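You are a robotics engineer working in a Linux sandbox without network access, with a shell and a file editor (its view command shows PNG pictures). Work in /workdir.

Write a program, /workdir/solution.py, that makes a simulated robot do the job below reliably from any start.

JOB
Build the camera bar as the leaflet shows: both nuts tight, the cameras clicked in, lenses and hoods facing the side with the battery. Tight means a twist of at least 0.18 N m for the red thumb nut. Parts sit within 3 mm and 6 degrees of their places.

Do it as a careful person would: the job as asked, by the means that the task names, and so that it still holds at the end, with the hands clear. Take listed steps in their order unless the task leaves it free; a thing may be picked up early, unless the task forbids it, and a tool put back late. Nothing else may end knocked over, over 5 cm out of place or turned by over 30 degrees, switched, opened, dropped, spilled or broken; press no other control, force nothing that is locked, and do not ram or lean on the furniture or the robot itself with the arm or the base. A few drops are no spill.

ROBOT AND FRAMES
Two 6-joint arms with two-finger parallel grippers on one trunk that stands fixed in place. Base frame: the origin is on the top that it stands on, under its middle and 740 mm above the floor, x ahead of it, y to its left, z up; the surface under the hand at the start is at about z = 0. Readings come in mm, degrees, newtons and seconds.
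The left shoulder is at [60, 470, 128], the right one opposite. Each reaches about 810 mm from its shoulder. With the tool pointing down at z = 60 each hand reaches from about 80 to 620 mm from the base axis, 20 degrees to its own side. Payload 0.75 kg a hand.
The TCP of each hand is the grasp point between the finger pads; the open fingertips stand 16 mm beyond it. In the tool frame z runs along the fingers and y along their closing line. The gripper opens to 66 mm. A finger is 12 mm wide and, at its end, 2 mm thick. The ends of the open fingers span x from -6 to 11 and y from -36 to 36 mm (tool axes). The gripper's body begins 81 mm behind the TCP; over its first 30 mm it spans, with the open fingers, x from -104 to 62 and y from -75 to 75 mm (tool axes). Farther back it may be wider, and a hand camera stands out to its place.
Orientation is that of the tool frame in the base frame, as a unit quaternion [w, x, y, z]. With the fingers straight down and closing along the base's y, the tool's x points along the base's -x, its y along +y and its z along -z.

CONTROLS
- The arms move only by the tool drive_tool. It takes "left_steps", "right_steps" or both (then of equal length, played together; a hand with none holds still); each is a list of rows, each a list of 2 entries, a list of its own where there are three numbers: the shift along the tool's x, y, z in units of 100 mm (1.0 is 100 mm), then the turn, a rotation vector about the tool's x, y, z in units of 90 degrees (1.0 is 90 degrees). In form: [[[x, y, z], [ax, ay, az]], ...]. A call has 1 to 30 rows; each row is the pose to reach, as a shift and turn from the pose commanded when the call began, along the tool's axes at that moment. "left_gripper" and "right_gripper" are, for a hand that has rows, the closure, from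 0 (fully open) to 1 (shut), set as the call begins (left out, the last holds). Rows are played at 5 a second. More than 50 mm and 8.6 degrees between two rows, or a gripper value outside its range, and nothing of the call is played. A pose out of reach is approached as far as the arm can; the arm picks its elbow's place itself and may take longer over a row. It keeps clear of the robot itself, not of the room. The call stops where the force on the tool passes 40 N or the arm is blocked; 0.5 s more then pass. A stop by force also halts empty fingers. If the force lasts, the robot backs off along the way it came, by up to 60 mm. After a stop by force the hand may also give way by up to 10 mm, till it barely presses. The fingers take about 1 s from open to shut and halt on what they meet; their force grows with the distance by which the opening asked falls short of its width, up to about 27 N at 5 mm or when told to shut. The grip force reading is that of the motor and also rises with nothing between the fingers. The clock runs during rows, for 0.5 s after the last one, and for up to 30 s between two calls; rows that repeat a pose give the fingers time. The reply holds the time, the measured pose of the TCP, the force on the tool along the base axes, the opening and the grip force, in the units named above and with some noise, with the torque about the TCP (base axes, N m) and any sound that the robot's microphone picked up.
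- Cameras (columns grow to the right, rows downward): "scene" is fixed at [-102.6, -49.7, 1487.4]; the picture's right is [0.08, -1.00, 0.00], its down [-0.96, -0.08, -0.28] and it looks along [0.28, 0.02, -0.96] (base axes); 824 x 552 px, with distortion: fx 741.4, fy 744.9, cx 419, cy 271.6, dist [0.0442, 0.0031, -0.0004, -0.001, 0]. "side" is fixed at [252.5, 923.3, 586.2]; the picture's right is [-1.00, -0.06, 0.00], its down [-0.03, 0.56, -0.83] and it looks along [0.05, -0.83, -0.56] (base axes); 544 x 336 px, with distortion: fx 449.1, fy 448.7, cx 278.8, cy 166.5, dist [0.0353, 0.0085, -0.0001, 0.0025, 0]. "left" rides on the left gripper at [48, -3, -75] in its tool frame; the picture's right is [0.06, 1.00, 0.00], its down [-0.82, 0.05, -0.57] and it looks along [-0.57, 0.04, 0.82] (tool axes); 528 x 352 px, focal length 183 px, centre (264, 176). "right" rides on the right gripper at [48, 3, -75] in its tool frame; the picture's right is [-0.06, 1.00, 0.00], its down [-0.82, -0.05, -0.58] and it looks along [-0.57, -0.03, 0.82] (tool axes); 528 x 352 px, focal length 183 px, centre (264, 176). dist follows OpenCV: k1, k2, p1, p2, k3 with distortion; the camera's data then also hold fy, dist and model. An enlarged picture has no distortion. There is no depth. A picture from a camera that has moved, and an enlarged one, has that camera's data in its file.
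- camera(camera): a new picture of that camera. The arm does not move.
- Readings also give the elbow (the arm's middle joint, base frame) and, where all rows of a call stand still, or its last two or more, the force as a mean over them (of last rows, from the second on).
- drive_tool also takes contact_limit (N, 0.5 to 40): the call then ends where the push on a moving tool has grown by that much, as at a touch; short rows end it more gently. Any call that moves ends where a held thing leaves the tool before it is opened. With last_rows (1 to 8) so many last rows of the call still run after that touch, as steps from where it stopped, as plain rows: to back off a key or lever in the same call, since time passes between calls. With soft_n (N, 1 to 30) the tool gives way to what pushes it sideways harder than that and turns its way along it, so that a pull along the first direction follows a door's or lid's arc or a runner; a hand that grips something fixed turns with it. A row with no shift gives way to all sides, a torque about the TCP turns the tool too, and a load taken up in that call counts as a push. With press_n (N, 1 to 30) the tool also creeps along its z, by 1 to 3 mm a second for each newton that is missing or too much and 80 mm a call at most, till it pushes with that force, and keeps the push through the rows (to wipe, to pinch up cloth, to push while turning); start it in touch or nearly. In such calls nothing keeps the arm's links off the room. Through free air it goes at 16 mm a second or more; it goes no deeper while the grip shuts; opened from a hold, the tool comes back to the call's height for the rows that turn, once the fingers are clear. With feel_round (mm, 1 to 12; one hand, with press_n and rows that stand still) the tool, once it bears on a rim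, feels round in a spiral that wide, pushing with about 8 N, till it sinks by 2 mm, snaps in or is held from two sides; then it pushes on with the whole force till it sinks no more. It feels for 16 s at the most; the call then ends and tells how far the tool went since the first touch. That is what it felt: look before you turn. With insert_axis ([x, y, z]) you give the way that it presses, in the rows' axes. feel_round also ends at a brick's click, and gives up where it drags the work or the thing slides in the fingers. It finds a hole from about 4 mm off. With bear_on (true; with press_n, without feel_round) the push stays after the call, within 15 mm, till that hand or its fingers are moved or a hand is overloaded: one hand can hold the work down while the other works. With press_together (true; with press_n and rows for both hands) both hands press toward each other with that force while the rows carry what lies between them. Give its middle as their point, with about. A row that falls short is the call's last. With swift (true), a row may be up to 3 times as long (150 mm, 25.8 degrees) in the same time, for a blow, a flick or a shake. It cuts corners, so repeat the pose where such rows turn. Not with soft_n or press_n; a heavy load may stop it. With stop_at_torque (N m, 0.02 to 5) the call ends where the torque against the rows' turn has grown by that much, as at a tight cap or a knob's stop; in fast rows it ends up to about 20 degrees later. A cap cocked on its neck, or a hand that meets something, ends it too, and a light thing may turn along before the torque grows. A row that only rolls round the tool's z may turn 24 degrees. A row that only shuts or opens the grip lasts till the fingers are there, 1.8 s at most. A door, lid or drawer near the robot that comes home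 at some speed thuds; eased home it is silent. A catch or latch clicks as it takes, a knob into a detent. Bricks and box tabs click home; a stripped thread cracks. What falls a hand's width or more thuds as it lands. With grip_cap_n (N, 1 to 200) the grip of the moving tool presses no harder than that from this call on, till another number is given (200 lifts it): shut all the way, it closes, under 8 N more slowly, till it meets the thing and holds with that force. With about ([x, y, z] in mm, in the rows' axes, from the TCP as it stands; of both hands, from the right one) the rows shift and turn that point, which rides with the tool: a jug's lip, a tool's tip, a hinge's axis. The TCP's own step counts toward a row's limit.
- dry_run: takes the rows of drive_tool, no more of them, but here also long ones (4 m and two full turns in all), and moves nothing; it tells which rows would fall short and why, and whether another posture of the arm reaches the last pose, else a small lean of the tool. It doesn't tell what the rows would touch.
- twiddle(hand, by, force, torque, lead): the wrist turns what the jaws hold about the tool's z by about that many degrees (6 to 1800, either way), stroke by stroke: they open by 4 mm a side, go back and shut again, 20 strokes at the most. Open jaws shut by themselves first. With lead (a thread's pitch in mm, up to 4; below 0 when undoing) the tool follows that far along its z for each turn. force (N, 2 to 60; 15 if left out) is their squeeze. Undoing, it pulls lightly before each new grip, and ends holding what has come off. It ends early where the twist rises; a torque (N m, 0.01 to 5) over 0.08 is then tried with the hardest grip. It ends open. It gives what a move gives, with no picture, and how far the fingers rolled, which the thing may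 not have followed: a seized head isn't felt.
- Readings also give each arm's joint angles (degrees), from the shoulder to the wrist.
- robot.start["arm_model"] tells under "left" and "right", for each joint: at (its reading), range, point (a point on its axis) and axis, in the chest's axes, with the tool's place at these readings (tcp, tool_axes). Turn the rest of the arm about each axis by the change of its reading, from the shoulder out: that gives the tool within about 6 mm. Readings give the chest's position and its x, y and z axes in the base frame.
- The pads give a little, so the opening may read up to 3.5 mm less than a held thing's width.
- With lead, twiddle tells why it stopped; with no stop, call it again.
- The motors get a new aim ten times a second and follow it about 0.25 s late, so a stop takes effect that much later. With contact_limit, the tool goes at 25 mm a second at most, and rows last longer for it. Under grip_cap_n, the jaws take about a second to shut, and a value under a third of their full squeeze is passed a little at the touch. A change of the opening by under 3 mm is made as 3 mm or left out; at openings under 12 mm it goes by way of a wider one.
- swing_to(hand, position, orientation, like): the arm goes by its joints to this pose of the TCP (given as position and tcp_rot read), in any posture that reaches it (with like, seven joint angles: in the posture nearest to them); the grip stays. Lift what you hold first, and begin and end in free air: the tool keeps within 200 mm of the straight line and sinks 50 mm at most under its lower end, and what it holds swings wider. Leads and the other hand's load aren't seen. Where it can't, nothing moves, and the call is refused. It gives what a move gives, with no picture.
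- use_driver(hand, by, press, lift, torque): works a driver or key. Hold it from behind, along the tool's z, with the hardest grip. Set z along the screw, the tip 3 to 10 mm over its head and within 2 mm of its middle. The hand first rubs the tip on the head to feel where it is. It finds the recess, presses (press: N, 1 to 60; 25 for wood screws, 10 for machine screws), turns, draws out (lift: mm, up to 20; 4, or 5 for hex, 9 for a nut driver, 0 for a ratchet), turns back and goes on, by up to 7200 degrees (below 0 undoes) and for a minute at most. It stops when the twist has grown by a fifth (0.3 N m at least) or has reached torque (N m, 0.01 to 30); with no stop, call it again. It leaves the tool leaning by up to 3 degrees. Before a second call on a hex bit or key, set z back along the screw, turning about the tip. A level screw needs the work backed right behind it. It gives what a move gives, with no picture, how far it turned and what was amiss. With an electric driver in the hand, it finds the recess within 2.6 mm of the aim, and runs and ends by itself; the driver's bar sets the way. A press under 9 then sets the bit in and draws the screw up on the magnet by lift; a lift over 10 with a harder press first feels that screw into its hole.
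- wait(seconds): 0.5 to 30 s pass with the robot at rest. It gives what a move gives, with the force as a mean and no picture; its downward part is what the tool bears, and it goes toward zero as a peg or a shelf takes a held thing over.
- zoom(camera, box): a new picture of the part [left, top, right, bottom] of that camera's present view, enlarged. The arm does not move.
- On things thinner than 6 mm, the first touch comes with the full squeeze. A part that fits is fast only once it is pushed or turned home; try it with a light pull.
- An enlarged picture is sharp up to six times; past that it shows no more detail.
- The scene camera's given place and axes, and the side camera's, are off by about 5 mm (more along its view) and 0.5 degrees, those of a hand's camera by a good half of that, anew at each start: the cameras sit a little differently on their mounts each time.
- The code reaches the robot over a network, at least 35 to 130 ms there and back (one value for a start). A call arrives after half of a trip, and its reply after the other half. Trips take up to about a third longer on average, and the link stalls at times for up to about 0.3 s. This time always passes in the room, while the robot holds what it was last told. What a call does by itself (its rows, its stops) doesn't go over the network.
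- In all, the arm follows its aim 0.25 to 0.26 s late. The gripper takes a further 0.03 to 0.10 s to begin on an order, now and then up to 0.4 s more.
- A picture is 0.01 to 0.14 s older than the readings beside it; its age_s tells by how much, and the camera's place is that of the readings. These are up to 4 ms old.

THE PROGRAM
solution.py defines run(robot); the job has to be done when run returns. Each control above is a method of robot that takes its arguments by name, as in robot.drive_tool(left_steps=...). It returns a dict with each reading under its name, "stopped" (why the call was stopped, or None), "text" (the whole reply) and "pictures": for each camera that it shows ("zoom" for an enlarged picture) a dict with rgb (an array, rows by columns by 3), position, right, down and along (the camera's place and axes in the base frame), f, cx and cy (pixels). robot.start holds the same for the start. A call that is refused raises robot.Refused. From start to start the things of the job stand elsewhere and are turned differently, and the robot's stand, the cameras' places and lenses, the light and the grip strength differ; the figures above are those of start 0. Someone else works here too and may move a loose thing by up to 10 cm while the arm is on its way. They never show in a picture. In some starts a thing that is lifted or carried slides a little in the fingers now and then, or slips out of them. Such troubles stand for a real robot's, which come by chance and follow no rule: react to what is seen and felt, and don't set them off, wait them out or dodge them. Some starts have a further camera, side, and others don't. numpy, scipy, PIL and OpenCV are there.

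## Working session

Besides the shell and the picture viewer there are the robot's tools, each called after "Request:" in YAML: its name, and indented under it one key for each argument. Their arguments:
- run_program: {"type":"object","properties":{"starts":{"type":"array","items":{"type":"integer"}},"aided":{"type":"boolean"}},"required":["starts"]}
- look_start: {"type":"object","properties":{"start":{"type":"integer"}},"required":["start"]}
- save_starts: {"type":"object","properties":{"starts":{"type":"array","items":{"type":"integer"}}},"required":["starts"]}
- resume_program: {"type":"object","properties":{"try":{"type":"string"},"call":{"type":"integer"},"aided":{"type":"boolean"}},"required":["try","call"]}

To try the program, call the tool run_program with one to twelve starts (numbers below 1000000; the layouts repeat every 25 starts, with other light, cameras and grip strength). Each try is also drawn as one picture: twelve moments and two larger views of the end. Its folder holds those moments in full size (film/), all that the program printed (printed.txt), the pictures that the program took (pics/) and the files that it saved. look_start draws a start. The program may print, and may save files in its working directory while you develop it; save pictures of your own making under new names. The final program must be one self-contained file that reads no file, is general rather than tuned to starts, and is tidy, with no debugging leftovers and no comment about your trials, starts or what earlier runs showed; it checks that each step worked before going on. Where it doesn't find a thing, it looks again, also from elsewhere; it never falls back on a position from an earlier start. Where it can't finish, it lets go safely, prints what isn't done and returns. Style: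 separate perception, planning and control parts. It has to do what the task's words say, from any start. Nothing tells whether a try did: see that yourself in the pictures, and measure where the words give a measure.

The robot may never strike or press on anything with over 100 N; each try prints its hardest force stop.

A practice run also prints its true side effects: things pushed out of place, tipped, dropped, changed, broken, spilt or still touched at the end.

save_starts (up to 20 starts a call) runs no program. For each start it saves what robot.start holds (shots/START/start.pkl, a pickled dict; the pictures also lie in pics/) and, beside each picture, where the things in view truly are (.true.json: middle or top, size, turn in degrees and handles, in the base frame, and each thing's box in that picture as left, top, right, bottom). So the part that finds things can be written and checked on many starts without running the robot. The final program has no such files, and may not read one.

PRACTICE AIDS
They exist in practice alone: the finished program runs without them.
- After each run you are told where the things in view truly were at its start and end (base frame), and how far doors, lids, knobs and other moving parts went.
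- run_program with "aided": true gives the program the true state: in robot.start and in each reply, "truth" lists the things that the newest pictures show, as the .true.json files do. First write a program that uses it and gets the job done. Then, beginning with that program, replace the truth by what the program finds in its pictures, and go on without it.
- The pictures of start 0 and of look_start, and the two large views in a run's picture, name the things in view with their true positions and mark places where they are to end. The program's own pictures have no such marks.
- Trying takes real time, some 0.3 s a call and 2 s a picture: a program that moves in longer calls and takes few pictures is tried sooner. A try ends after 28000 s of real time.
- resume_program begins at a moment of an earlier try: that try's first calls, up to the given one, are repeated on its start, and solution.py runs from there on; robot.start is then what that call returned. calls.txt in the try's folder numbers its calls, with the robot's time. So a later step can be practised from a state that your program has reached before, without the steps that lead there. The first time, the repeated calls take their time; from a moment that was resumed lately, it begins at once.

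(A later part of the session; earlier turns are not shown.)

Request:
run_program:
  starts: [25,1,2,4,31,8,9,10,11,12]

```text
start 25: the program ran to its end; ended at 2933 s after 1680 calls; force stops 0; side effects: none; picture: runs/034_start25/film.png
truly, at the start (base frame, mm): camera bar foot middle [366.0, -39.0, 20.0], turned 3.0 degrees; upright middle [390.0, 415.0, 67.0], turned -90.0 degrees; upright middle [390.0, 350.0, 67.0], turned -90.0 degrees; camera rail middle [462.0, 315.0, 15.0], turned -90.0 degrees; camera cradle middle [155.0, -170.0, 10.0], turned -108.0 degrees; sun hood middle [443.0, -368.0, 18.0], turned 163.0 degrees; camera cradle middle [178.0, 39.0, 10.0], turned 30.0 degrees; sun hood middle [365.0, -295.0, 18.0], turned -90.0 degrees; camera cradle middle [261.0, -346.0, 14.0], turned -54.0 degrees; sun hood middle [397.0, -213.0, 18.0], turned 68.0 degrees; bar battery middle [294.0, 369.0, 36.0], turned -87.0 degrees; green recorder middle [54.0, 295.0, 14.0], turned -101.0 degrees; red thumb nut middle [352.0, 271.0, 12.0], turned 79.0 degrees; red thumb nut middle [240.0, 237.0, 12.0], turned -105.0 degrees; bar camera middle [580.0, -296.0, 14.0], turned -4.0 degrees; bar camera middle [187.0, -322.0, 14.0], turned 164.0 degrees
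truly, at the end (base frame, mm): camera bar foot middle [365.0, -41.0, 20.0], turned 4.0 degrees; upright middle [419.0, -1.0, 77.0], turned 3.0 degrees; upright middle [308.0, -8.0, 77.0], turned -177.0 degrees; camera rail middle [363.0, -4.0, 124.0], turned -177.0 degrees; camera cradle middle [253.0, -10.0, 136.0], turned -179.0 degrees; sun hood middle [364.0, -12.0, 189.0], turned 4.0 degrees; camera cradle middle [473.0, 2.0, 136.0], turned -177.0 degrees; sun hood middle [253.0, -18.0, 189.0], turned 1.0 degrees; camera cradle middle [363.0, -4.0, 136.0], turned -177.0 degrees; sun hood middle [459.0, -116.0, 28.0], turned -62.0 degrees; bar battery middle [294.0, 369.0, 36.0], turned -87.0 degrees; green recorder middle [54.0, 295.0, 14.0], turned -101.0 degrees; red thumb nut middle [419.0, -1.0, 133.0], turned 58.0 degrees; red thumb nut middle [308.0, -8.0, 133.0], turned 22.0 degrees; bar camera middle [473.0, 2.0, 168.0], turned 4.0 degrees; bar camera middle [253.0, -10.0, 168.0], turned 1.0 degrees
Trying again: the camera could not be used as it was held.
Trying again: the hood does not sit right.
Trying again: the hood is not where it was.
Trying again: the hood is not where it was.
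Trying again: the hood is not where the hand should have it.
Trying again: the hood is not where it was.
Trying again: the hood is not as it was.
Trying again: the hood cannot be taken as it lies.
Trying again: the hood does not sit right.
Trying again: the hood does not go in.
Trying again: the hood does not sit right.
Trying again: the fingers did not shut on the hood.
Stopped: no try has worked. Not built in: hood, recorder, battery.

start 1: the program ran to its end; ended at 1795 s after 998 calls; force stops 2, the hardest at 40 N; side effects: none; picture: runs/034_start1/film.png
truly, at the start (base frame, mm): camera bar foot middle [280.0, 21.0, 20.0], turned -88.0 degrees; upright middle [340.0, 415.0, 67.0], turned -90.0 degrees; upright middle [340.0, 350.0, 67.0], turned -90.0 degrees; camera rail middle [412.0, 315.0, 15.0], turned -90.0 degrees; camera cradle middle [396.0, -383.0, 14.0], turned -68.0 degrees; sun hood middle [408.0, 0.0, 14.0], turned -140.0 degrees; camera cradle middle [54.0, -187.0, 10.0], turned 61.0 degrees; sun hood middle [265.0, -296.0, 18.0], turned 121.0 degrees; camera cradle middle [491.0, -317.0, 10.0], turned 124.0 degrees; sun hood middle [225.0, -384.0, 18.0], turned 116.0 degrees; bar battery middle [362.0, 540.0, 32.0], turned -123.0 degrees; green recorder middle [238.0, 335.0, 18.0], turned 66.0 degrees; red thumb nut middle [337.0, 296.0, 12.0], turned 94.0 degrees; red thumb nut middle [155.0, 262.0, 8.0], turned 159.0 degrees; bar camera middle [329.0, -392.0, 18.0], turned -103.0 degrees; bar camera middle [595.0, -303.0, 14.0], turned 100.0 degrees
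truly, at the end (base frame, mm): camera bar foot middle [280.0, 21.0, 20.0], turned -88.0 degrees; upright middle [314.0, 78.0, 77.0], turned -179.0 degrees; upright middle [318.0, -34.0, 77.0], turned -89.0 degrees; camera rail middle [316.0, 22.0, 124.0], turned -88.0 degrees; camera cradle middle [321.0, -88.0, 136.0], turned -87.0 degrees; sun hood middle [304.0, 131.0, 189.0], turned -88.0 degrees; camera cradle middle [311.0, 131.0, 136.0], turned 92.0 degrees; sun hood middle [308.0, 21.0, 189.0], turned -88.0 degrees; camera cradle middle [316.0, 21.0, 136.0], turned -87.0 degrees; sun hood middle [313.0, -88.0, 189.0], turned -88.0 degrees; bar battery middle [247.0, 79.0, 46.0], turned 2.0 degrees; green recorder middle [253.0, -41.0, 28.0], turned -88.0 degrees; red thumb nut middle [314.0, 78.0, 133.0], turned 29.0 degrees; red thumb nut middle [318.0, -34.0, 133.0], turned 172.0 degrees; bar camera middle [316.0, 21.0, 168.0], turned -88.0 degrees; bar camera middle [321.0, -88.0, 168.0], turned -88.0 degrees
Trying again: the right hand was stopped (stopped in row 10 (right hand): the held thing left the tool; the commanded pose is now the measured one).
Trying again: the hand met something.
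Trying again: the right arm was stopped on its way (stopped in row 21 (right hand): the force on the tool passed its limit at 40 N (the readings are from after the stop); the commanded pose is now the measured one).

start 2: the program ran to its end; ended at 49 s after 23 calls; force stops 0; side effects: none; picture: runs/034_start2/film.png
truly, at the start (base frame, mm): camera bar foot middle [356.0, -27.0, 20.0], turned -86.0 degrees; upright middle [390.0, 365.0, 67.0], turned -90.0 degrees; upright middle [390.0, 300.0, 67.0], turned -90.0 degrees; camera rail middle [462.0, 265.0, 15.0], turned -90.0 degrees; camera cradle middle [220.0, -47.0, 10.0], turned 176.0 degrees; sun hood middle [259.0, -357.0, 18.0], turned -102.0 degrees; camera cradle middle [268.0, -583.0, 10.0], turned 21.0 degrees; sun hood middle [339.0, -347.0, 18.0], turned 88.0 degrees; camera cradle middle [425.0, -250.0, 14.0], turned 96.0 degrees; sun hood middle [432.0, -441.0, 18.0], turned -69.0 degrees; bar battery middle [273.0, 296.0, 36.0], turned 129.0 degrees; green recorder middle [311.0, 176.0, 18.0], turned -50.0 degrees; red thumb nut middle [390.0, 225.0, 12.0], turned -90.0 degrees; red thumb nut middle [169.0, 304.0, 8.0], turned 71.0 degrees; bar camera middle [109.0, -27.0, 14.0], turned -149.0 degrees; bar camera middle [404.0, -543.0, 14.0], turned 111.0 degrees
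truly, at the end (base frame, mm): camera bar foot middle [356.0, -27.0, 20.0], turned -86.0 degrees; upright middle [390.0, 365.0, 67.0], turned -90.0 degrees; upright middle [390.0, 300.0, 67.0], turned -90.0 degrees; camera rail middle [462.0, 265.0, 15.0], turned -90.0 degrees; camera cradle middle [220.0, -47.0, 10.0], turned 176.0 degrees; sun hood middle [259.0, -357.0, 18.0], turned -102.0 degrees; camera cradle middle [268.0, -583.0, 10.0], turned 21.0 degrees; sun hood middle [339.0, -347.0, 18.0], turned 88.0 degrees; camera cradle middle [425.0, -250.0, 14.0], turned 96.0 degrees; sun hood middle [432.0, -441.0, 18.0], turned -69.0 degrees; bar battery middle [273.0, 296.0, 36.0], turned 129.0 degrees; green recorder middle [311.0, 176.0, 18.0], turned -50.0 degrees; red thumb nut middle [390.0, 225.0, 12.0], turned -90.0 degrees; red thumb nut middle [169.0, 304.0, 8.0], turned 71.0 degrees; bar camera middle [109.0, -27.0, 14.0], turned -149.0 degrees; bar camera middle [404.0, -543.0, 14.0], turned 111.0 degrees
Trying again: the left arm has not arrived.
Trying again: the left arm has not arrived.
Trying again: the left arm has not arrived.
Trying again: the left arm has not arrived.
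Trying again: the left arm has not arrived.
Trying again: the left arm has not arrived.
Trying again: the left arm has not arrived.
Trying again: the left arm has not arrived.
Trying again: the left arm has not arrived.
Stopped: no try has worked. Not built in: upright, upright, rail, nut, nut, cradle, cradle, cradle, camera, camera, camera, hood, hood, hood, recorder, battery.

start 4: the program ran to its end; ended at 1419 s after 631 calls; force stops 0; side effects: none; picture: runs/034_start4/film.png
truly, at the start (base frame, mm): camera bar foot middle [291.0, -58.0, 20.0], turned -157.0 degrees; upright middle [350.0, 389.0, 67.0], turned -88.0 degrees; upright middle [353.0, 324.0, 67.0], turned -88.0 degrees; camera rail middle [426.0, 292.0, 15.0], turned -88.0 degrees; camera cradle middle [391.0, -574.0, 10.0], turned -86.0 degrees; sun hood middle [342.0, -235.0, 18.0], turned -72.0 degrees; camera cradle middle [534.0, -306.0, 10.0], turned 9.0 degrees; sun hood middle [358.0, -329.0, 18.0], turned -91.0 degrees; camera cradle middle [201.0, -566.0, 10.0], turned 52.0 degrees; sun hood middle [375.0, -426.0, 18.0], turned -54.0 degrees; bar battery middle [251.0, 308.0, 36.0], turned 92.0 degrees; green recorder middle [182.0, 108.0, 14.0], turned -22.0 degrees; red thumb nut middle [363.0, 273.0, 12.0], turned 2.0 degrees; red thumb nut middle [467.0, 63.0, 8.0], turned -68.0 degrees; bar camera middle [491.0, -555.0, 14.0], turned 164.0 degrees; bar camera middle [260.0, -345.0, 18.0], turned 66.0 degrees
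truly, at the end (base frame, mm): camera bar foot middle [291.0, -58.0, 20.0], turned -157.0 degrees; upright middle [356.0, -69.0, 77.0], turned -67.0 degrees; upright middle [435.0, 254.0, 26.0], turned 10.0 degrees; camera rail middle [426.0, 292.0, 15.0], turned -88.0 degrees; camera cradle middle [391.0, -574.0, 10.0], turned -86.0 degrees; sun hood middle [342.0, -235.0, 18.0], turned -72.0 degrees; camera cradle middle [534.0, -306.0, 10.0], turned 9.0 degrees; sun hood middle [358.0, -329.0, 18.0], turned -91.0 degrees; camera cradle middle [201.0, -566.0, 10.0], turned 52.0 degrees; sun hood middle [375.0, -426.0, 18.0], turned -54.0 degrees; bar battery middle [251.0, 308.0, 36.0], turned 92.0 degrees; green recorder middle [182.0, 108.0, 14.0], turned -22.0 degrees; red thumb nut middle [363.0, 273.0, 12.0], turned 2.0 degrees; red thumb nut middle [460.0, 60.0, 8.0], turned -74.0 degrees; bar camera middle [491.0, -555.0, 14.0], turned 164.0 degrees; bar camera middle [260.0, -345.0, 18.0], turned 66.0 degrees
Trying again: the left arm was stopped on its way (stopped in row 5 (left hand): the held thing left the tool; the commanded pose is now the measured one).
Trying again: the upright is not where it was.
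Trying again: the upright is not where it was.
Trying again: the upright is not where it was.
Trying again: the upright is not where it was.
Trying again: the upright is not where it was.
Trying again: the fingers did not shut on the upright.
Trying again: the upright is not where it was.
Trying again: no upright can be taken as things lie.
Trying again: no upright can be taken as things lie.
Stopped: no try has worked. Not built in: upright, rail, nut, nut, cradle, cradle, cradle, camera, camera, camera, hood, hood, hood, recorder, battery.

start 31: the program ran to its end; ended at 1879 s after 974 calls; force stops 0; side effects: none; picture: runs/034_start31/film.png
truly, at the start (base frame, mm): camera bar foot middle [289.0, 34.0, 20.0], turned -19.0 degrees; upright middle [390.0, 415.0, 67.0], turned -90.0 degrees; upright middle [390.0, 350.0, 67.0], turned -90.0 degrees; camera rail middle [462.0, 315.0, 15.0], turned -90.0 degrees; camera cradle middle [442.0, -388.0, 14.0], turned 81.0 degrees; sun hood middle [360.0, -215.0, 18.0], turned 116.0 degrees; camera cradle middle [87.0, -180.0, 10.0], turned 31.0 degrees; sun hood middle [365.0, -295.0, 18.0], turned -90.0 degrees; camera cradle middle [66.0, -280.0, 10.0], turned 92.0 degrees; sun hood middle [264.0, -349.0, 18.0], turned -155.0 degrees; bar battery middle [133.0, 305.0, 32.0], turned -40.0 degrees; green recorder middle [282.0, 269.0, 18.0], turned -141.0 degrees; red thumb nut middle [390.0, 275.0, 12.0], turned -90.0 degrees; red thumb nut middle [346.0, 425.0, 12.0], turned 64.0 degrees; bar camera middle [276.0, -193.0, 18.0], turned -177.0 degrees; bar camera middle [370.0, -114.0, 14.0], turned 91.0 degrees
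truly, at the end (base frame, mm): camera bar foot middle [289.0, 34.0, 20.0], turned -19.0 degrees; upright middle [248.0, 86.0, 77.0], turned -21.0 degrees; upright middle [353.0, 49.0, 77.0], turned 159.0 degrees; camera rail middle [301.0, 68.0, 124.0], turned 161.0 degrees; camera cradle middle [300.0, 67.0, 136.0], turned -19.0 degrees; sun hood middle [297.0, 61.0, 189.0], turned -19.0 degrees; camera cradle middle [196.0, 103.0, 136.0], turned 161.0 degrees; sun hood middle [401.0, 24.0, 189.0], turned -19.0 degrees; camera cradle middle [404.0, 31.0, 136.0], turned 161.0 degrees; sun hood middle [194.0, 97.0, 189.0], turned -19.0 degrees; bar battery middle [221.0, 25.0, 46.0], turned 71.0 degrees; green recorder middle [335.0, -13.0, 28.0], turned -19.0 degrees; red thumb nut middle [353.0, 49.0, 133.0], turned -34.0 degrees; red thumb nut middle [248.0, 86.0, 133.0], turned -1.0 degrees; bar camera middle [300.0, 67.0, 168.0], turned -19.0 degrees; bar camera middle [404.0, 31.0, 168.0], turned -19.0 degrees
Trying again: the camera is not where it was.

start 8: the program ran to its end; ended at 3373 s after 1410 calls; force stops 0; side effects: none; picture: runs/034_start8/film.png
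truly, at the start (base frame, mm): camera bar foot middle [309.0, -8.0, 20.0], turned 177.0 degrees; upright middle [340.0, 415.0, 67.0], turned -90.0 degrees; upright middle [340.0, 350.0, 67.0], turned -90.0 degrees; camera rail middle [412.0, 315.0, 15.0], turned -90.0 degrees; camera cradle middle [220.0, -203.0, 14.0], turned -90.0 degrees; sun hood middle [308.0, -192.0, 18.0], turned 163.0 degrees; camera cradle middle [219.0, -395.0, 14.0], turned -59.0 degrees; sun hood middle [303.0, -332.0, 18.0], turned -157.0 degrees; camera cradle middle [119.0, -143.0, 10.0], turned 63.0 degrees; sun hood middle [385.0, -317.0, 18.0], turned 105.0 degrees; bar battery middle [318.0, 536.0, 32.0], turned -40.0 degrees; green recorder middle [304.0, 251.0, 18.0], turned 43.0 degrees; red thumb nut middle [266.0, 342.0, 12.0], turned 36.0 degrees; red thumb nut middle [131.0, 57.0, 8.0], turned -166.0 degrees; bar camera middle [214.0, -296.0, 18.0], turned 40.0 degrees; bar camera middle [423.0, -516.0, 14.0], turned -32.0 degrees
truly, at the end (base frame, mm): camera bar foot middle [309.0, -8.0, 20.0], turned 177.0 degrees; upright middle [363.0, -47.0, 77.0], turned 86.0 degrees; upright middle [252.0, -41.0, 77.0], turned 175.0 degrees; camera rail middle [307.0, -45.0, 124.0], turned -3.0 degrees; camera cradle middle [417.0, -51.0, 136.0], turned 176.0 degrees; sun hood middle [311.0, -36.0, 166.0], turned -5.0 degrees; camera cradle middle [197.0, -39.0, 136.0], turned -3.0 degrees; sun hood middle [418.0, -44.0, 189.0], turned 177.0 degrees; camera cradle middle [268.0, -164.0, 28.0], turned 54.0 degrees; sun hood middle [314.0, -40.0, 139.0], turned 172.0 degrees; bar battery middle [318.0, 536.0, 32.0], turned -40.0 degrees; green recorder middle [304.0, 251.0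, 18.0], turned 43.0 degrees; red thumb nut middle [252.0, -41.0, 133.0], turned 105.0 degrees; red thumb nut middle [363.0, -47.0, 133.0], turned -55.0 degrees; bar camera middle [294.0, -182.0, 25.0], turned 54.0 degrees; bar camera middle [417.0, -51.0, 168.0], turned 177.0 degrees
Trying again: the upright does not go down.
Trying again: the hood does not sit right.
Trying again: the hood is not where it was.
Trying again: the hood is not at its place.
Trying again: the hood does not sit right.
Trying again: the hood is not where it was.
Trying again: no hood can be taken as things lie.
Trying again: no hood can be taken as things lie.
Trying again: the hood is not where it was.
Trying again: the hood is not where it was.
Stopped: no try has worked. Not built in: hood, hood, recorder, battery.

start 9: the program ran to its end; ended at 1515 s after 793 calls; force stops 1, the hardest at 42 N; side effects: none; picture: runs/034_start9/film.png
truly, at the start (base frame, mm): camera bar foot middle [243.0, 49.0, 20.0], turned -173.0 degrees; upright middle [340.0, 415.0, 67.0], turned -90.0 degrees; upright middle [340.0, 350.0, 67.0], turned -90.0 degrees; camera rail middle [412.0, 315.0, 15.0], turned -90.0 degrees; camera cradle middle [291.0, -214.0, 14.0], turned 92.0 degrees; sun hood middle [220.0, -524.0, 14.0], turned 99.0 degrees; camera cradle middle [398.0, -236.0, 14.0], turned -115.0 degrees; sun hood middle [348.0, -355.0, 18.0], turned 59.0 degrees; camera cradle middle [281.0, -380.0, 14.0], turned 89.0 degrees; sun hood middle [111.0, -291.0, 14.0], turned 24.0 degrees; bar battery middle [264.0, 377.0, 36.0], turned -111.0 degrees; green recorder middle [203.0, 250.0, 18.0], turned -92.0 degrees; red thumb nut middle [280.0, 270.0, 12.0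], turned 17.0 degrees; red thumb nut middle [326.0, 519.0, 8.0], turned -85.0 degrees; bar camera middle [537.0, -347.0, 14.0], turned 118.0 degrees; bar camera middle [516.0, -257.0, 14.0], turned 60.0 degrees
truly, at the end (base frame, mm): camera bar foot middle [243.0, 49.0, 20.0], turned -173.0 degrees; upright middle [192.0, 6.0, 77.0], turned 95.0 degrees; upright middle [303.0, 21.0, 77.0], turned -84.0 degrees; camera rail middle [247.0, 14.0, 124.0], turned -172.0 degrees; camera cradle middle [356.0, 29.0, 136.0], turned 8.0 degrees; sun hood middle [220.0, -524.0, 14.0], turned 99.0 degrees; camera cradle middle [337.0, -258.0, 14.0], turned 150.0 degrees; sun hood middle [348.0, -355.0, 18.0], turned 59.0 degrees; camera cradle middle [247.0, 13.0, 136.0], turned -172.0 degrees; sun hood middle [111.0, -291.0, 14.0], turned 24.0 degrees; bar battery middle [264.0, 377.0, 36.0], turned -111.0 degrees; green recorder middle [203.0, 250.0, 18.0], turned -92.0 degrees; red thumb nut middle [303.0, 21.0, 133.0], turned -25.0 degrees; red thumb nut middle [192.0, 6.0, 133.0], turned 24.0 degrees; bar camera middle [537.0, -347.0, 14.0], turned 118.0 degrees; bar camera middle [250.0, -95.0, 14.0], turned 0.0 degrees
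Trying again: the fingers did not shut on the hood.
Trying again: the right arm has not arrived.
Trying again: the right arm has not arrived.
Trying again: the right arm has not arrived.
Trying again: the right arm has not arrived.
Trying again: the cradle is not where it was.
Trying again: the cradle is not where it was.
Trying again: the cradle is not where it was.
Trying again: the cradle is not where it was.
Trying again: the right hand was stopped (stopped in row 8 (right hand): the force on the tool passed its limit at 42 N (the readings are from after the stop); the commanded pose is now the measured one).
Trying again: the camera is not where the hand should have it.
Trying again: the camera is not where the hand should have it.
Trying again: the camera is not where the hand should have it.
Trying again: the camera is not where the hand should have it.
Trying again: the camera is not where the hand should have it.
Stopped: no try has worked. Not built in: cradle, camera, camera, camera, hood, hood, hood, recorder, battery.

start 10: the program ran to its end; ended at 1831 s after 969 calls; force stops 0; side effects: none; picture: runs/034_start10/film.png
truly, at the start (base frame, mm): camera bar foot middle [313.0, -44.0, 20.0], turned -89.0 degrees; upright middle [390.0, 365.0, 67.0], turned -90.0 degrees; upright middle [390.0, 300.0, 67.0], turned -90.0 degrees; camera rail middle [462.0, 265.0, 15.0], turned -90.0 degrees; camera cradle middle [448.0, -158.0, 10.0], turned 16.0 degrees; sun hood middle [147.0, -34.0, 14.0], turned -58.0 degrees; camera cradle middle [534.0, -422.0, 10.0], turned 28.0 degrees; sun hood middle [365.0, -345.0, 18.0], turned -90.0 degrees; camera cradle middle [50.0, -163.0, 10.0], turned -118.0 degrees; sun hood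 middle [273.0, -306.0, 18.0], turned -51.0 degrees; bar battery middle [596.0, 244.0, 32.0], turned 171.0 degrees; green recorder middle [308.0, 205.0, 18.0], turned 157.0 degrees; red thumb nut middle [319.0, 312.0, 12.0], turned 21.0 degrees; red thumb nut middle [457.0, 4.0, 8.0], turned 40.0 degrees; bar camera middle [388.0, -241.0, 18.0], turned -102.0 degrees; bar camera middle [455.0, -383.0, 18.0], turned 114.0 degrees
truly, at the end (base frame, mm): camera bar foot middle [313.0, -44.0, 20.0], turned -89.0 degrees; upright middle [348.0, 12.0, 77.0], turned 179.0 degrees; upright middle [350.0, -100.0, 77.0], turned -90.0 degrees; camera rail middle [349.0, -44.0, 124.0], turned 91.0 degrees; camera cradle middle [349.0, -45.0, 136.0], turned 91.0 degrees; sun hood middle [339.0, 65.0, 189.0], turned -89.0 degrees; camera cradle middle [351.0, -154.0, 136.0], turned -89.0 degrees; sun hood middle [343.0, -154.0, 189.0], turned -89.0 degrees; camera cradle middle [347.0, 66.0, 136.0], turned 91.0 degrees; sun hood middle [341.0, -45.0, 189.0], turned -89.0 degrees; bar battery middle [282.0, 15.0, 46.0], turned 1.0 degrees; green recorder middle [286.0, -104.0, 28.0], turned 91.0 degrees; red thumb nut middle [348.0, 12.0, 133.0], turned 54.0 degrees; red thumb nut middle [350.0, -100.0, 133.0], turned 146.0 degrees; bar camera middle [351.0, -154.0, 168.0], turned -89.0 degrees; bar camera middle [347.0, 66.0, 168.0], turned -89.0 degrees
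Trying again: the camera cannot be taken as it lies.
Trying again: the camera cannot be taken as it lies.
Trying again: the camera cannot be taken as it lies.

start 11: the program ran to its end; ended at 1199 s after 694 calls; force stops 0; side effects: none; picture: runs/034_start11/film.png
truly, at the start (base frame, mm): camera bar foot middle [333.0, -44.0, 20.0], turned -94.0 degrees; upright middle [390.0, 365.0, 67.0], turned -90.0 degrees; upright middle [390.0, 300.0, 67.0], turned -90.0 degrees; camera rail middle [462.0, 265.0, 15.0], turned -90.0 degrees; camera cradle middle [284.0, -573.0, 10.0], turned 63.0 degrees; sun hood middle [439.0, -234.0, 18.0], turned 173.0 degrees; camera cradle middle [188.0, -360.0, 10.0], turned 119.0 degrees; sun hood middle [365.0, -345.0, 18.0], turned -90.0 degrees; camera cradle middle [450.0, -547.0, 10.0], turned 28.0 degrees; sun hood middle [437.0, -417.0, 18.0], turned -85.0 degrees; bar battery middle [555.0, 356.0, 32.0], turned -103.0 degrees; green recorder middle [454.0, -119.0, 14.0], turned -92.0 degrees; red thumb nut middle [320.0, 284.0, 12.0], turned 6.0 degrees; red thumb nut middle [313.0, 358.0, 12.0], turned 135.0 degrees; bar camera middle [259.0, -270.0, 18.0], turned -173.0 degrees; bar camera middle [439.0, -324.0, 18.0], turned 177.0 degrees
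truly, at the end (base frame, mm): 
Trying again: it is not plain which way round the camera is.
Trying again: it is not plain which way round the camera is.
Trying again: it is not plain which way round the camera is.
Trying again: it is not plain which way round the camera is.
Trying again: it is not plain which way round the camera is.
Trying again: it is not plain which way round the camera is.
Trying again: it is not plain which way round the camera is.
Trying again: it is not plain which way round the camera is.
Trying again: it is not plain which way round the camera is.
Stopped: no try has worked. Not built in: camera, camera, camera, hood, hood, hood, recorder, battery.

start 12: the program ran to its end; ended at 1810 s after 978 calls; force stops 0; side effects: none; picture: runs/034_start12/film.png
truly, at the start (base frame, mm): camera bar foot middle [335.0, 10.0, 20.0], turned -90.0 degrees; upright middle [363.0, 429.0, 67.0], turned -90.0 degrees; upright middle [363.0, 364.0, 67.0], turned -90.0 degrees; camera rail middle [436.0, 330.0, 15.0], turned -90.0 degrees; camera cradle middle [190.0, -305.0, 10.0], turned -66.0 degrees; sun hood middle [191.0, 10.0, 14.0], turned -71.0 degrees; camera cradle middle [278.0, -377.0, 14.0], turned -54.0 degrees; sun hood middle [365.0, -295.0, 18.0], turned -90.0 degrees; camera cradle middle [165.0, -170.0, 10.0], turned 14.0 degrees; sun hood middle [385.0, -486.0, 14.0], turned -95.0 degrees; bar battery middle [284.0, 414.0, 36.0], turned 168.0 degrees; green recorder middle [78.0, 122.0, 14.0], turned 5.0 degrees; red thumb nut middle [338.0, 273.0, 12.0], turned 171.0 degrees; red thumb nut middle [592.0, 314.0, 8.0], turned 133.0 degrees; bar camera middle [370.0, -195.0, 18.0], turned -44.0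 degrees; bar camera middle [462.0, -24.0, 14.0], turned 78.0 degrees
truly, at the end (base frame, mm): camera bar foot middle [335.0, 10.0, 20.0], turned -90.0 degrees; upright middle [371.0, 66.0, 77.0], turned -1.0 degrees; upright middle [371.0, -46.0, 77.0], turned 89.0 degrees; camera rail middle [372.0, 9.0, 124.0], turned -90.0 degrees; camera cradle middle [372.0, -101.0, 136.0], turned -90.0 degrees; sun hood middle [363.0, 120.0, 189.0], turned -90.0 degrees; camera cradle middle [371.0, 9.0, 136.0], turned -90.0 degrees; sun hood middle [364.0, 9.0, 189.0], turned -90.0 degrees; camera cradle middle [371.0, 120.0, 136.0], turned -89.0 degrees; sun hood middle [364.0, -101.0, 189.0], turned -90.0 degrees; bar battery middle [304.0, 71.0, 46.0], turned 0.0 degrees; green recorder middle [306.0, -49.0, 28.0], turned -90.0 degrees; red thumb nut middle [371.0, 66.0, 133.0], turned 102.0 degrees; red thumb nut middle [371.0, -46.0, 133.0], turned 150.0 degrees; bar camera middle [372.0, -101.0, 168.0], turned -90.0 degrees; bar camera middle [371.0, 9.0, 168.0], turned -90.0 degrees
Trying again: the camera is not where it was.
```

```bash
cd /workdir; ls runs | tail -15; cat dev/show.sh; cat runs/034_start2/log.txt | head -60
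```

```text
031_start5
031_start6
032_start0
032_start7
033_start0
034_start1
034_start10
034_start11
034_start12
034_start2
034_start25
034_start31
034_start4
034_start8
034_start9
#!/bin/bash
# dev/show.sh [run prefix] [lines]
d=$(ls -d /workdir/runs/${1:-}* | tail -1); echo $d
grep -v -E "neighbour|found|spots|travel|settle|  red |  foot |carrier 0.00${3:+|$3}" $d/log.txt | sed 's/; the commanded pose is now the measured one//; s/stopped in row/row/' | cut -c1-170 | tail -${2:-70}
   0   travel left [-8 -5 35 0 30 0] 2
   2 MISHAP the left arm has not arrived 
   5   travel left [-8 -5 35 0 30 0] 2
   6 MISHAP the left arm has not arrived 
   7   travel left [-8 -5 35 0 30 0] 2
   8 MISHAP the left arm has not arrived 
   9   travel left [-8 -5 35 0 30 0] 2
  10 MISHAP the left arm has not arrived 
  11   travel left [-8 -5 35 0 30 0] 2
  12 MISHAP the left arm has not arrived 
  13   travel left [-8 -5 35 0 30 0] 2
  14 MISHAP the left arm has not arrived 
  15   travel left [-8 -5 35 0 30 0] 2
  16 MISHAP the left arm has not arrived 
  17   travel left [-8 -5 35 0 30 0] 2
  18 MISHAP the left arm has not arrived 
  19   travel left [-8 -5 35 0 30 0] 2
  20 MISHAP the left arm has not arrived 
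  20 NOT DONE no try has worked Traceback (most recent call last):
  File "solution.py", line 2758, in run
    job.build()
    ~~~~~~~~~^^
  File "solution.py", line 2700, in build
    self.persist(self.look_round)
    ~~~~~~~~~~~~^^^^^^^^^^^^^^^^^
  File "solution.py", line 2731, in persist
    raise Failure("no try has worked")
<run_path>.Failure: no try has worked

  21   travel left [-8 -5 35 0 30 0] 2
  22   travel right [8 -5 35 0 30 0] 3
```

```bash
cd /workdir; cat src/k_arm.py src/l_eyes.py
```

```text
# ======================================================================================
# CONTROL: the robot and its arms
# ======================================================================================

class Link:
    """Calls the robot, keeps its latest readings and counts the clicks that it hears."""

    def __init__(self, robot):
        self.robot, self.reading, self.clicks = robot, robot.start, 0

    def call(self, control, **arguments):
        try:
            reply = getattr(self.robot, control)(**arguments)
        except self.robot.Refused as refusal:
            raise Mishap(f"{control} was refused ({refusal})") from refusal
        if "left_position" in reply:
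            self.reading = reply
        self.clicks += any(sound in reply["text"].partition("heard:")[2] for sound in ("snap", "click"))
        note_call(control, arguments, reply)  # DEV
        return reply


class Arm:
    """Moves one arm to true poses, allowing for its joints' offsets, their sag and their friction."""

    OPEN = 66.0
    # By how much each joint's aim leads it while it moves down (first row) and up (second row) its scale.
    LAG = np.array([[-0.16, -2.55, -0.75, -0.12, -0.27, -0.2], [0.12, -0.17, 0.05, 0.15, 0.2, 0.14]])
    STILL = np.array([0.015, 0.05, 0.03, 0.05, 0.05, 0.1])

    def __init__(self, hand, link, calibration):
        self.hand, self.link, self.calibration = hand, link, calibration
        self.nominal, self.kinematics = calibration.nominal[hand], calibration.kinematics[hand]
        self.mount = inverse(self.read_pose) @ View(link.reading["pictures"][hand]).read
        self.aim, self.lag, self.synced = self.read_pose, self.LAG.copy(), False
        self.thing, self.grasp = None, None

    def value(self, name):
        return self.link.reading[f"{self.hand}_{name}"]

    @property
    def read_joints(self):
        return self.nominal.joints(self.link.reading)

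    @property
    def read_pose(self):
        return self.nominal.forward(self.read_joints)

    @property
    def joints(self):
        return self.read_joints + self.calibration.offsets(self.hand)

    @property
    def pose(self):
        return self.kinematics.forward(self.joints)

    @property
    def force(self):
        return np.array(self.value("wrist_force"))

    @property
    def opening(self):
        return self.grasp.width if self.thing else self.value("width")

    @property
    def holds(self):
        return self.value("width") > self.grasp.width - 5

    @property
    def in_hand(self):
        """The boxes that ride on the tool."""
        boxes = gripper_boxes(self.opening)
        return Boxes.join(boxes, self.thing.kind.boxes.at(inverse(self.grasp.pose))) if self.thing else boxes

    @property
    def body(self):
        return Boxes.join(self.kinematics.body(self.joints, self.in_hand), self.kinematics.base())

    def play(self, poses, opening=None, **options):
        """Commands these poses, as they would be read, one to a row; tells why it stopped, if it did."""
        if opening is not None:
            options[self.hand + "_gripper"] = float(np.clip(1 - opening / self.OPEN, 0, 1))
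        for first in range(0, len(poses), 30):
            batch = poses[first:first + 30]
            steps = [inverse(self.aim) @ pose for pose in batch]
            rows = [[(step[:3, 3] / 100).tolist(), (rotation_vector(step) / 90).tolist()] for step in steps]
            reply = self.link.call("drive_tool", **{self.hand + "_steps": rows}, **options)
            self.aim = batch[-1]
            if reply["stopped"]:
                self.aim, self.synced = self.read_pose, False
                return reply["stopped"]
        return None

    def rows(self, aims, pace):
        """Poses through the aims for the joints, at most pace mm apart, with a gentle start and end."""
        fine = np.vstack([np.linspace(a, b, 20, endpoint=False) for a, b in zip(aims, aims[1:])] + [aims[-1]])
        poses = self.nominal.forward(fine)
        shifts = np.linalg.norm(np.diff(poses[:, :3, 3], axis=0), axis=1)
        turns = np.degrees(Rotation.from_matrix(poses[1:, :3, :3] @ poses[:-1, :3, :3].transpose(0, 2, 1)).magnitude())
        swings = np.abs(np.diff(fine, axis=0)).max(axis=1)
        efforts = np.max([shifts / pace, turns / min(7.5, pace / 4), swings / 10.0], axis=0)
        length = np.r_[0, np.cumsum(efforts + 1e-9)]
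        count = int(np.ceil(length[-1]))
        strides = np.minimum(1, 0.4 * np.minimum(np.arange(count + 2) + 1, np.arange(count + 2)[::-1] + 1))
        marks = np.cumsum(strides) / strides.sum() * length[-1] if count > 1 else length[-1:]
        return list(self.nominal.forward(np.column_stack([np.interp(marks, length, column) for column in fine.T])))

    def follow(self, stretches, pace=40.0, opening=None, free=True, **options):
        """Goes through runs of true joint angles, slowing between the runs; each joint's aim leads by its lag."""
        offsets, rows = self.calibration.offsets(self.hand), []
        here, aim = self.read_joints, self.nominal.solve(self.aim)
        for stretch in stretches:
            aims, before = [aim], here
            for there in np.atleast_2d(stretch) - offsets:
                lag, moving = np.where(there > here, self.lag[1], self.lag[0]), np.abs(there - here) > self.STILL
                aims += [np.where(moving, here + lag, aim), np.where(moving, there + lag, aim)]
                before, here, aim = here, np.where(moving, there, here), aims[-1]
            rows += self.rows(aims, pace)
        stopped = self.play(rows + rows[-1:] * 2, opening, **options)
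        if free and not stopped and self.synced:
            self.learn_lag(here - before)
        return stopped

    def learn_lag(self, move):
        """Notes how far behind its aim each joint has come to rest after its last move."""
        lag = self.nominal.solve(self.aim) - self.read_joints
        note_lag(self.read_joints, move, lag)  # DEV
        for k in np.flatnonzero(np.abs(move) > self.STILL):
            way = int(move[k] > 0)
            learnt = self.lag[way, k] + 0.25 * (lag[k] - self.lag[way, k])
            self.lag[way, k] = np.clip(learnt, self.LAG[way, k] - 0.6, self.LAG[way, k] + 0.6)

    def line(self, *targets, pace=14.0, **options):
        """Goes straight from one true pose to the next."""
        stretches = []
        for start, target in zip((self.pose,) + targets, targets):
            twist = twist_between(start, target)
            count = int(max(np.linalg.norm(twist[:3]) / 15, np.linalg.norm(twist[3:]) / 5)) + 1
            stretches.append(self.kinematics.solve(np.array([nudged(start, twist * (k + 1) / count) for k in range(count)])))
        return self.follow(stretches, pace, **options)

    def settle(self, target, point, within=0.6, slack=2.5, tries=6):
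        """Corrects the hand till a point of it is right over where the target has it, up to slack mm off in height.

        Small misses are left to the waist and the wrist, which have far less friction than shoulder and elbow.
        """
        light, weights = [0, 3, 4, 5], np.array([1.0, 1.0, 0.1, 0.3, 0.3, 1.5])
        for _ in range(tries):
            here, goal = self.pose @ shift(*point), self.joints
            miss = twist_between(here, target @ shift(*point))
            log("   settle", miss)  # DEV
            if abs(miss[2]) > slack or np.hypot(*miss[3:5]) > 1.3:
                goal = self.kinematics.solve(target)
            elif np.hypot(*miss[:2]) > within or abs(miss[5]) > within:
                jacobian = self.kinematics.jacobian(goal, point)[:, light] * weights[:, None]
                goal[light] += np.linalg.solve(jacobian.T @ jacobian + 0.02 * np.eye(4), jacobian.T @ (miss * weights))
            else:
                return
            if self.follow([goal], 14.0):
                raise Mishap("the hand met something")

    def grip(self, opening, force=200.0):
        """Opens or shuts the fingers where they are, with no more than that force, and tells their opening."""
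        self.play([self.aim] * 4, opening, grip_cap_n=force)
        return self.value("width")

    @property
    def resting_aim(self):
        """The aim that just bears the arm's weight where it is, so that its joints do not creep."""
        return self.nominal.forward(self.read_joints + self.lag.mean(axis=0))

    def rest(self):
        self.play([self.resting_aim])

    def sync(self):
        """In free air, gives the arm an aim that is exactly known."""
        if self.synced:
            return
        aim, self.synced = self.resting_aim, True
        quaternion = np.roll(Rotation.from_matrix(aim[:3, :3]).as_quat(), 1)
        posture = np.insert(self.nominal.solve(aim) * self.nominal.senses, 2, 0.0)
        with contextlib.suppress(Mishap):
            reply = self.link.call("swing_to", hand=self.hand, position=aim[:3, 3].tolist(),
                                   orientation=quaternion.tolist(), like=posture.tolist())
            self.aim = self.read_pose if reply["stopped"] else aim

    def press(self, *forces):
        """Pushes straight down with one force after the other, till something clicks, and eases off again.

        The robot moves the aim meanwhile, so it can only be estimated afterwards.
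        """
        clicks, down = self.link.clicks, (self.pose[:3, :3].T @ -Z).tolist()
        for force in forces:
            if self.play([self.aim] * 8, press_n=force, insert_axis=down):
                return
            log("  pressed", force, self.pose[:3, 3], self.force)  # DEV
            if self.link.clicks > clicks:
                break
        if not self.play([self.aim] * 8, press_n=1, insert_axis=down):
            self.aim, self.synced = frame(self.aim[:3, :3], self.resting_aim[:3, 3]), False
        log("  eased", self.pose[:3, 3], self.force)  # DEV


# ======================================================================================
# CONTROL: the cameras, and the arms' ways through the room
# ======================================================================================

class Eyes:
    """Takes pictures, and notes on each where its camera truly is and which of the robot's parts it shows."""

    MAST_FOOT = Boxes.between(((-50, -50, 0), (50, 50, 30))).shape()

    def __init__(self, link, calibration, arms):
        self.link, self.calibration, self.arms = link, calibration, arms
        self.lenses = {camera: View(link.reading["pictures"][camera]) for camera in HANDS + ("scene",)}

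    def _noted(self, view, camera):
        view.camera = camera
        if camera in HANDS:
            arm = self.arms[camera]
            view.joints = arm.nominal.solve(view.read @ inverse(arm.mount))
            view.tool = arm.kinematics.forward(view.joints + self.calibration.offsets(camera))
            view.blockers = [(finger_shape(arm.opening), view.tool)]
        else:
            bodies = [boxes for arm in self.arms.values() for boxes in
                      (arm.kinematics.body(arm.joints, gripper_boxes(arm.opening)), arm.kinematics.base())]
            view.blockers = [(Boxes.join(*bodies).shape(), np.eye(4)), (self.MAST_FOOT, np.eye(4))]
        view.pose = self.calibration.camera(view)
        return view

    def outlook(self, camera):
        """A camera's present view, without a new picture."""
        view = copy.copy(self.lenses[camera])
        if camera in HANDS:
            view.read = self.arms[camera].read_pose @ self.arms[camera].mount
        return self._noted(view, camera)

    def wide(self, camera):
        return self._noted(View(self.link.call("camera", camera=camera)["pictures"][camera]), camera)

    def _zoom(self, camera, corner, size):
        return self.link.call("zoom", camera=camera, box=[int(round(v)) for v in (*corner, *corner + size)])["pictures"]["zoom"]

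    def close(self, camera, points, margin=12.0):
        """An enlarged view of some points and so many mm round them; finer than the shapes are known is of no use."""
        view = self.outlook(camera)
        pixels, depth = view.project(np.atleast_2d(points))
        pixels, per_mm = np.clip(pixels, 0, view.size), view.focal[0] / max(np.median(depth), 30.0)
        low, high = pixels.min(axis=0) - margin * per_mm, pixels.max(axis=0) + margin * per_mm
        size = view.size * min(max(((high - low) / view.size).max(), 0.2 * per_mm, 1 / 6), 0.9)
        return self._noted(View(self._zoom(camera, np.clip((low + high - size) / 2, 0, view.size - size), size)), camera)

    def table(self):
        """The scene camera's view of the whole table, joined from enlarged pictures."""
        view = self.outlook("scene")
        pixels, depth = view.project(table_grid(20).reshape(-1, 3))
        pixels = pixels[view.inside(pixels)]
        zoom = np.clip(np.median(depth) / view.focal[0] / 0.7, 1.5, 4)
        size, low, high = view.size / zoom, pixels.min(axis=0), pixels.max(axis=0)
        counts = np.ceil((high - low - size) / (size - 100 / zoom)).astype(int) + 1
        corners = itertools.product(*(np.linspace(a, b, n) for a, b, n in zip(low, np.maximum(high - size, low), counts)))
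        tiles = [self._zoom("scene", np.array(corner), size) for corner in corners
                 if (np.abs(pixels - corner - size / 2) < 0.45 * size).all(axis=1).any()]
        return self._noted(View(joined(tiles)), "scene")


class Mover:
    """Takes an arm through free air, with the other one drawn up out of its way."""

    PARKED = {"left": np.array([-8.0, -5, 35, 0, 30, 0]), "right": np.array([8.0, -5, 35, 0, 30, 0])}

    def __init__(self, world, arms):
        self.world, self.arms = world, arms
        self.margins = dict.fromkeys(HANDS, 25.0)

    def other(self, arm):
        return self.arms[HANDS[1 - HANDS.index(arm.hand)]]

    def nearest_first(self, point):
        return sorted(self.arms.values(), key=lambda arm: np.linalg.norm(arm.pose[:3, 3] - point))

    def parked_bodies(self):
        """For each hand, the room that the other arm takes while it is parked."""
        others = {hand: self.other(arm) for hand, arm in self.arms.items()}
        return {hand: Boxes.join(arm.kinematics.body(self.PARKED[arm.hand], gripper_boxes(arm.OPEN)), arm.kinematics.base())
                for hand, arm in others.items()}

    def router(self, arm, opening=None):
        in_hand = arm.in_hand if opening is None else gripper_boxes(opening)
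        obstacles = Boxes.join(self.world.obstacles(arm.thing), self.other(arm).body)
        return Router(arm.kinematics, in_hand.grown(self.margins[arm.hand]), obstacles)

    def travel(self, arm, joints, opening=None):
        """Goes to the joint angles; False if no way is found."""
        way = self.router(arm, opening).route(arm.joints, joints)
        log("  travel", arm.hand, joints.round(), None if way is None else len(way))  # DEV
        if way is None:
            return False
        arm.sync()
        stopped = arm.follow(way[1:], opening=opening)
        if arm.thing:
            arm.thing.pose = arm.pose @ inverse(arm.grasp.pose)
        if stopped:
            raise Mishap(f"the {arm.hand} arm was stopped on its way ({stopped})")
        if np.abs(arm.joints - joints).max() > 8:
            arm.synced = False
            raise Mishap(f"the {arm.hand} arm has not arrived")
        return True

    def park(self, arm):
        if np.abs(arm.joints - self.PARKED[arm.hand]).max() > 9 and not self.travel(arm, self.PARKED[arm.hand]):
            raise Mishap(f"the {arm.hand} arm finds no way out")

    def go(self, arm, joints, opening=None):
        self.park(self.other(arm))
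        return self.travel(arm, joints, opening)

    def go_near(self, arm, choices, costs=0.0):
        """Goes to the nearest of some rows of joint angles that can be reached; tells its index, or None."""
        for index in np.argsort(Router.stride(choices, arm.joints) + costs)[:5]:
            if self.go(arm, choices[index]):
                return index
        return None
```

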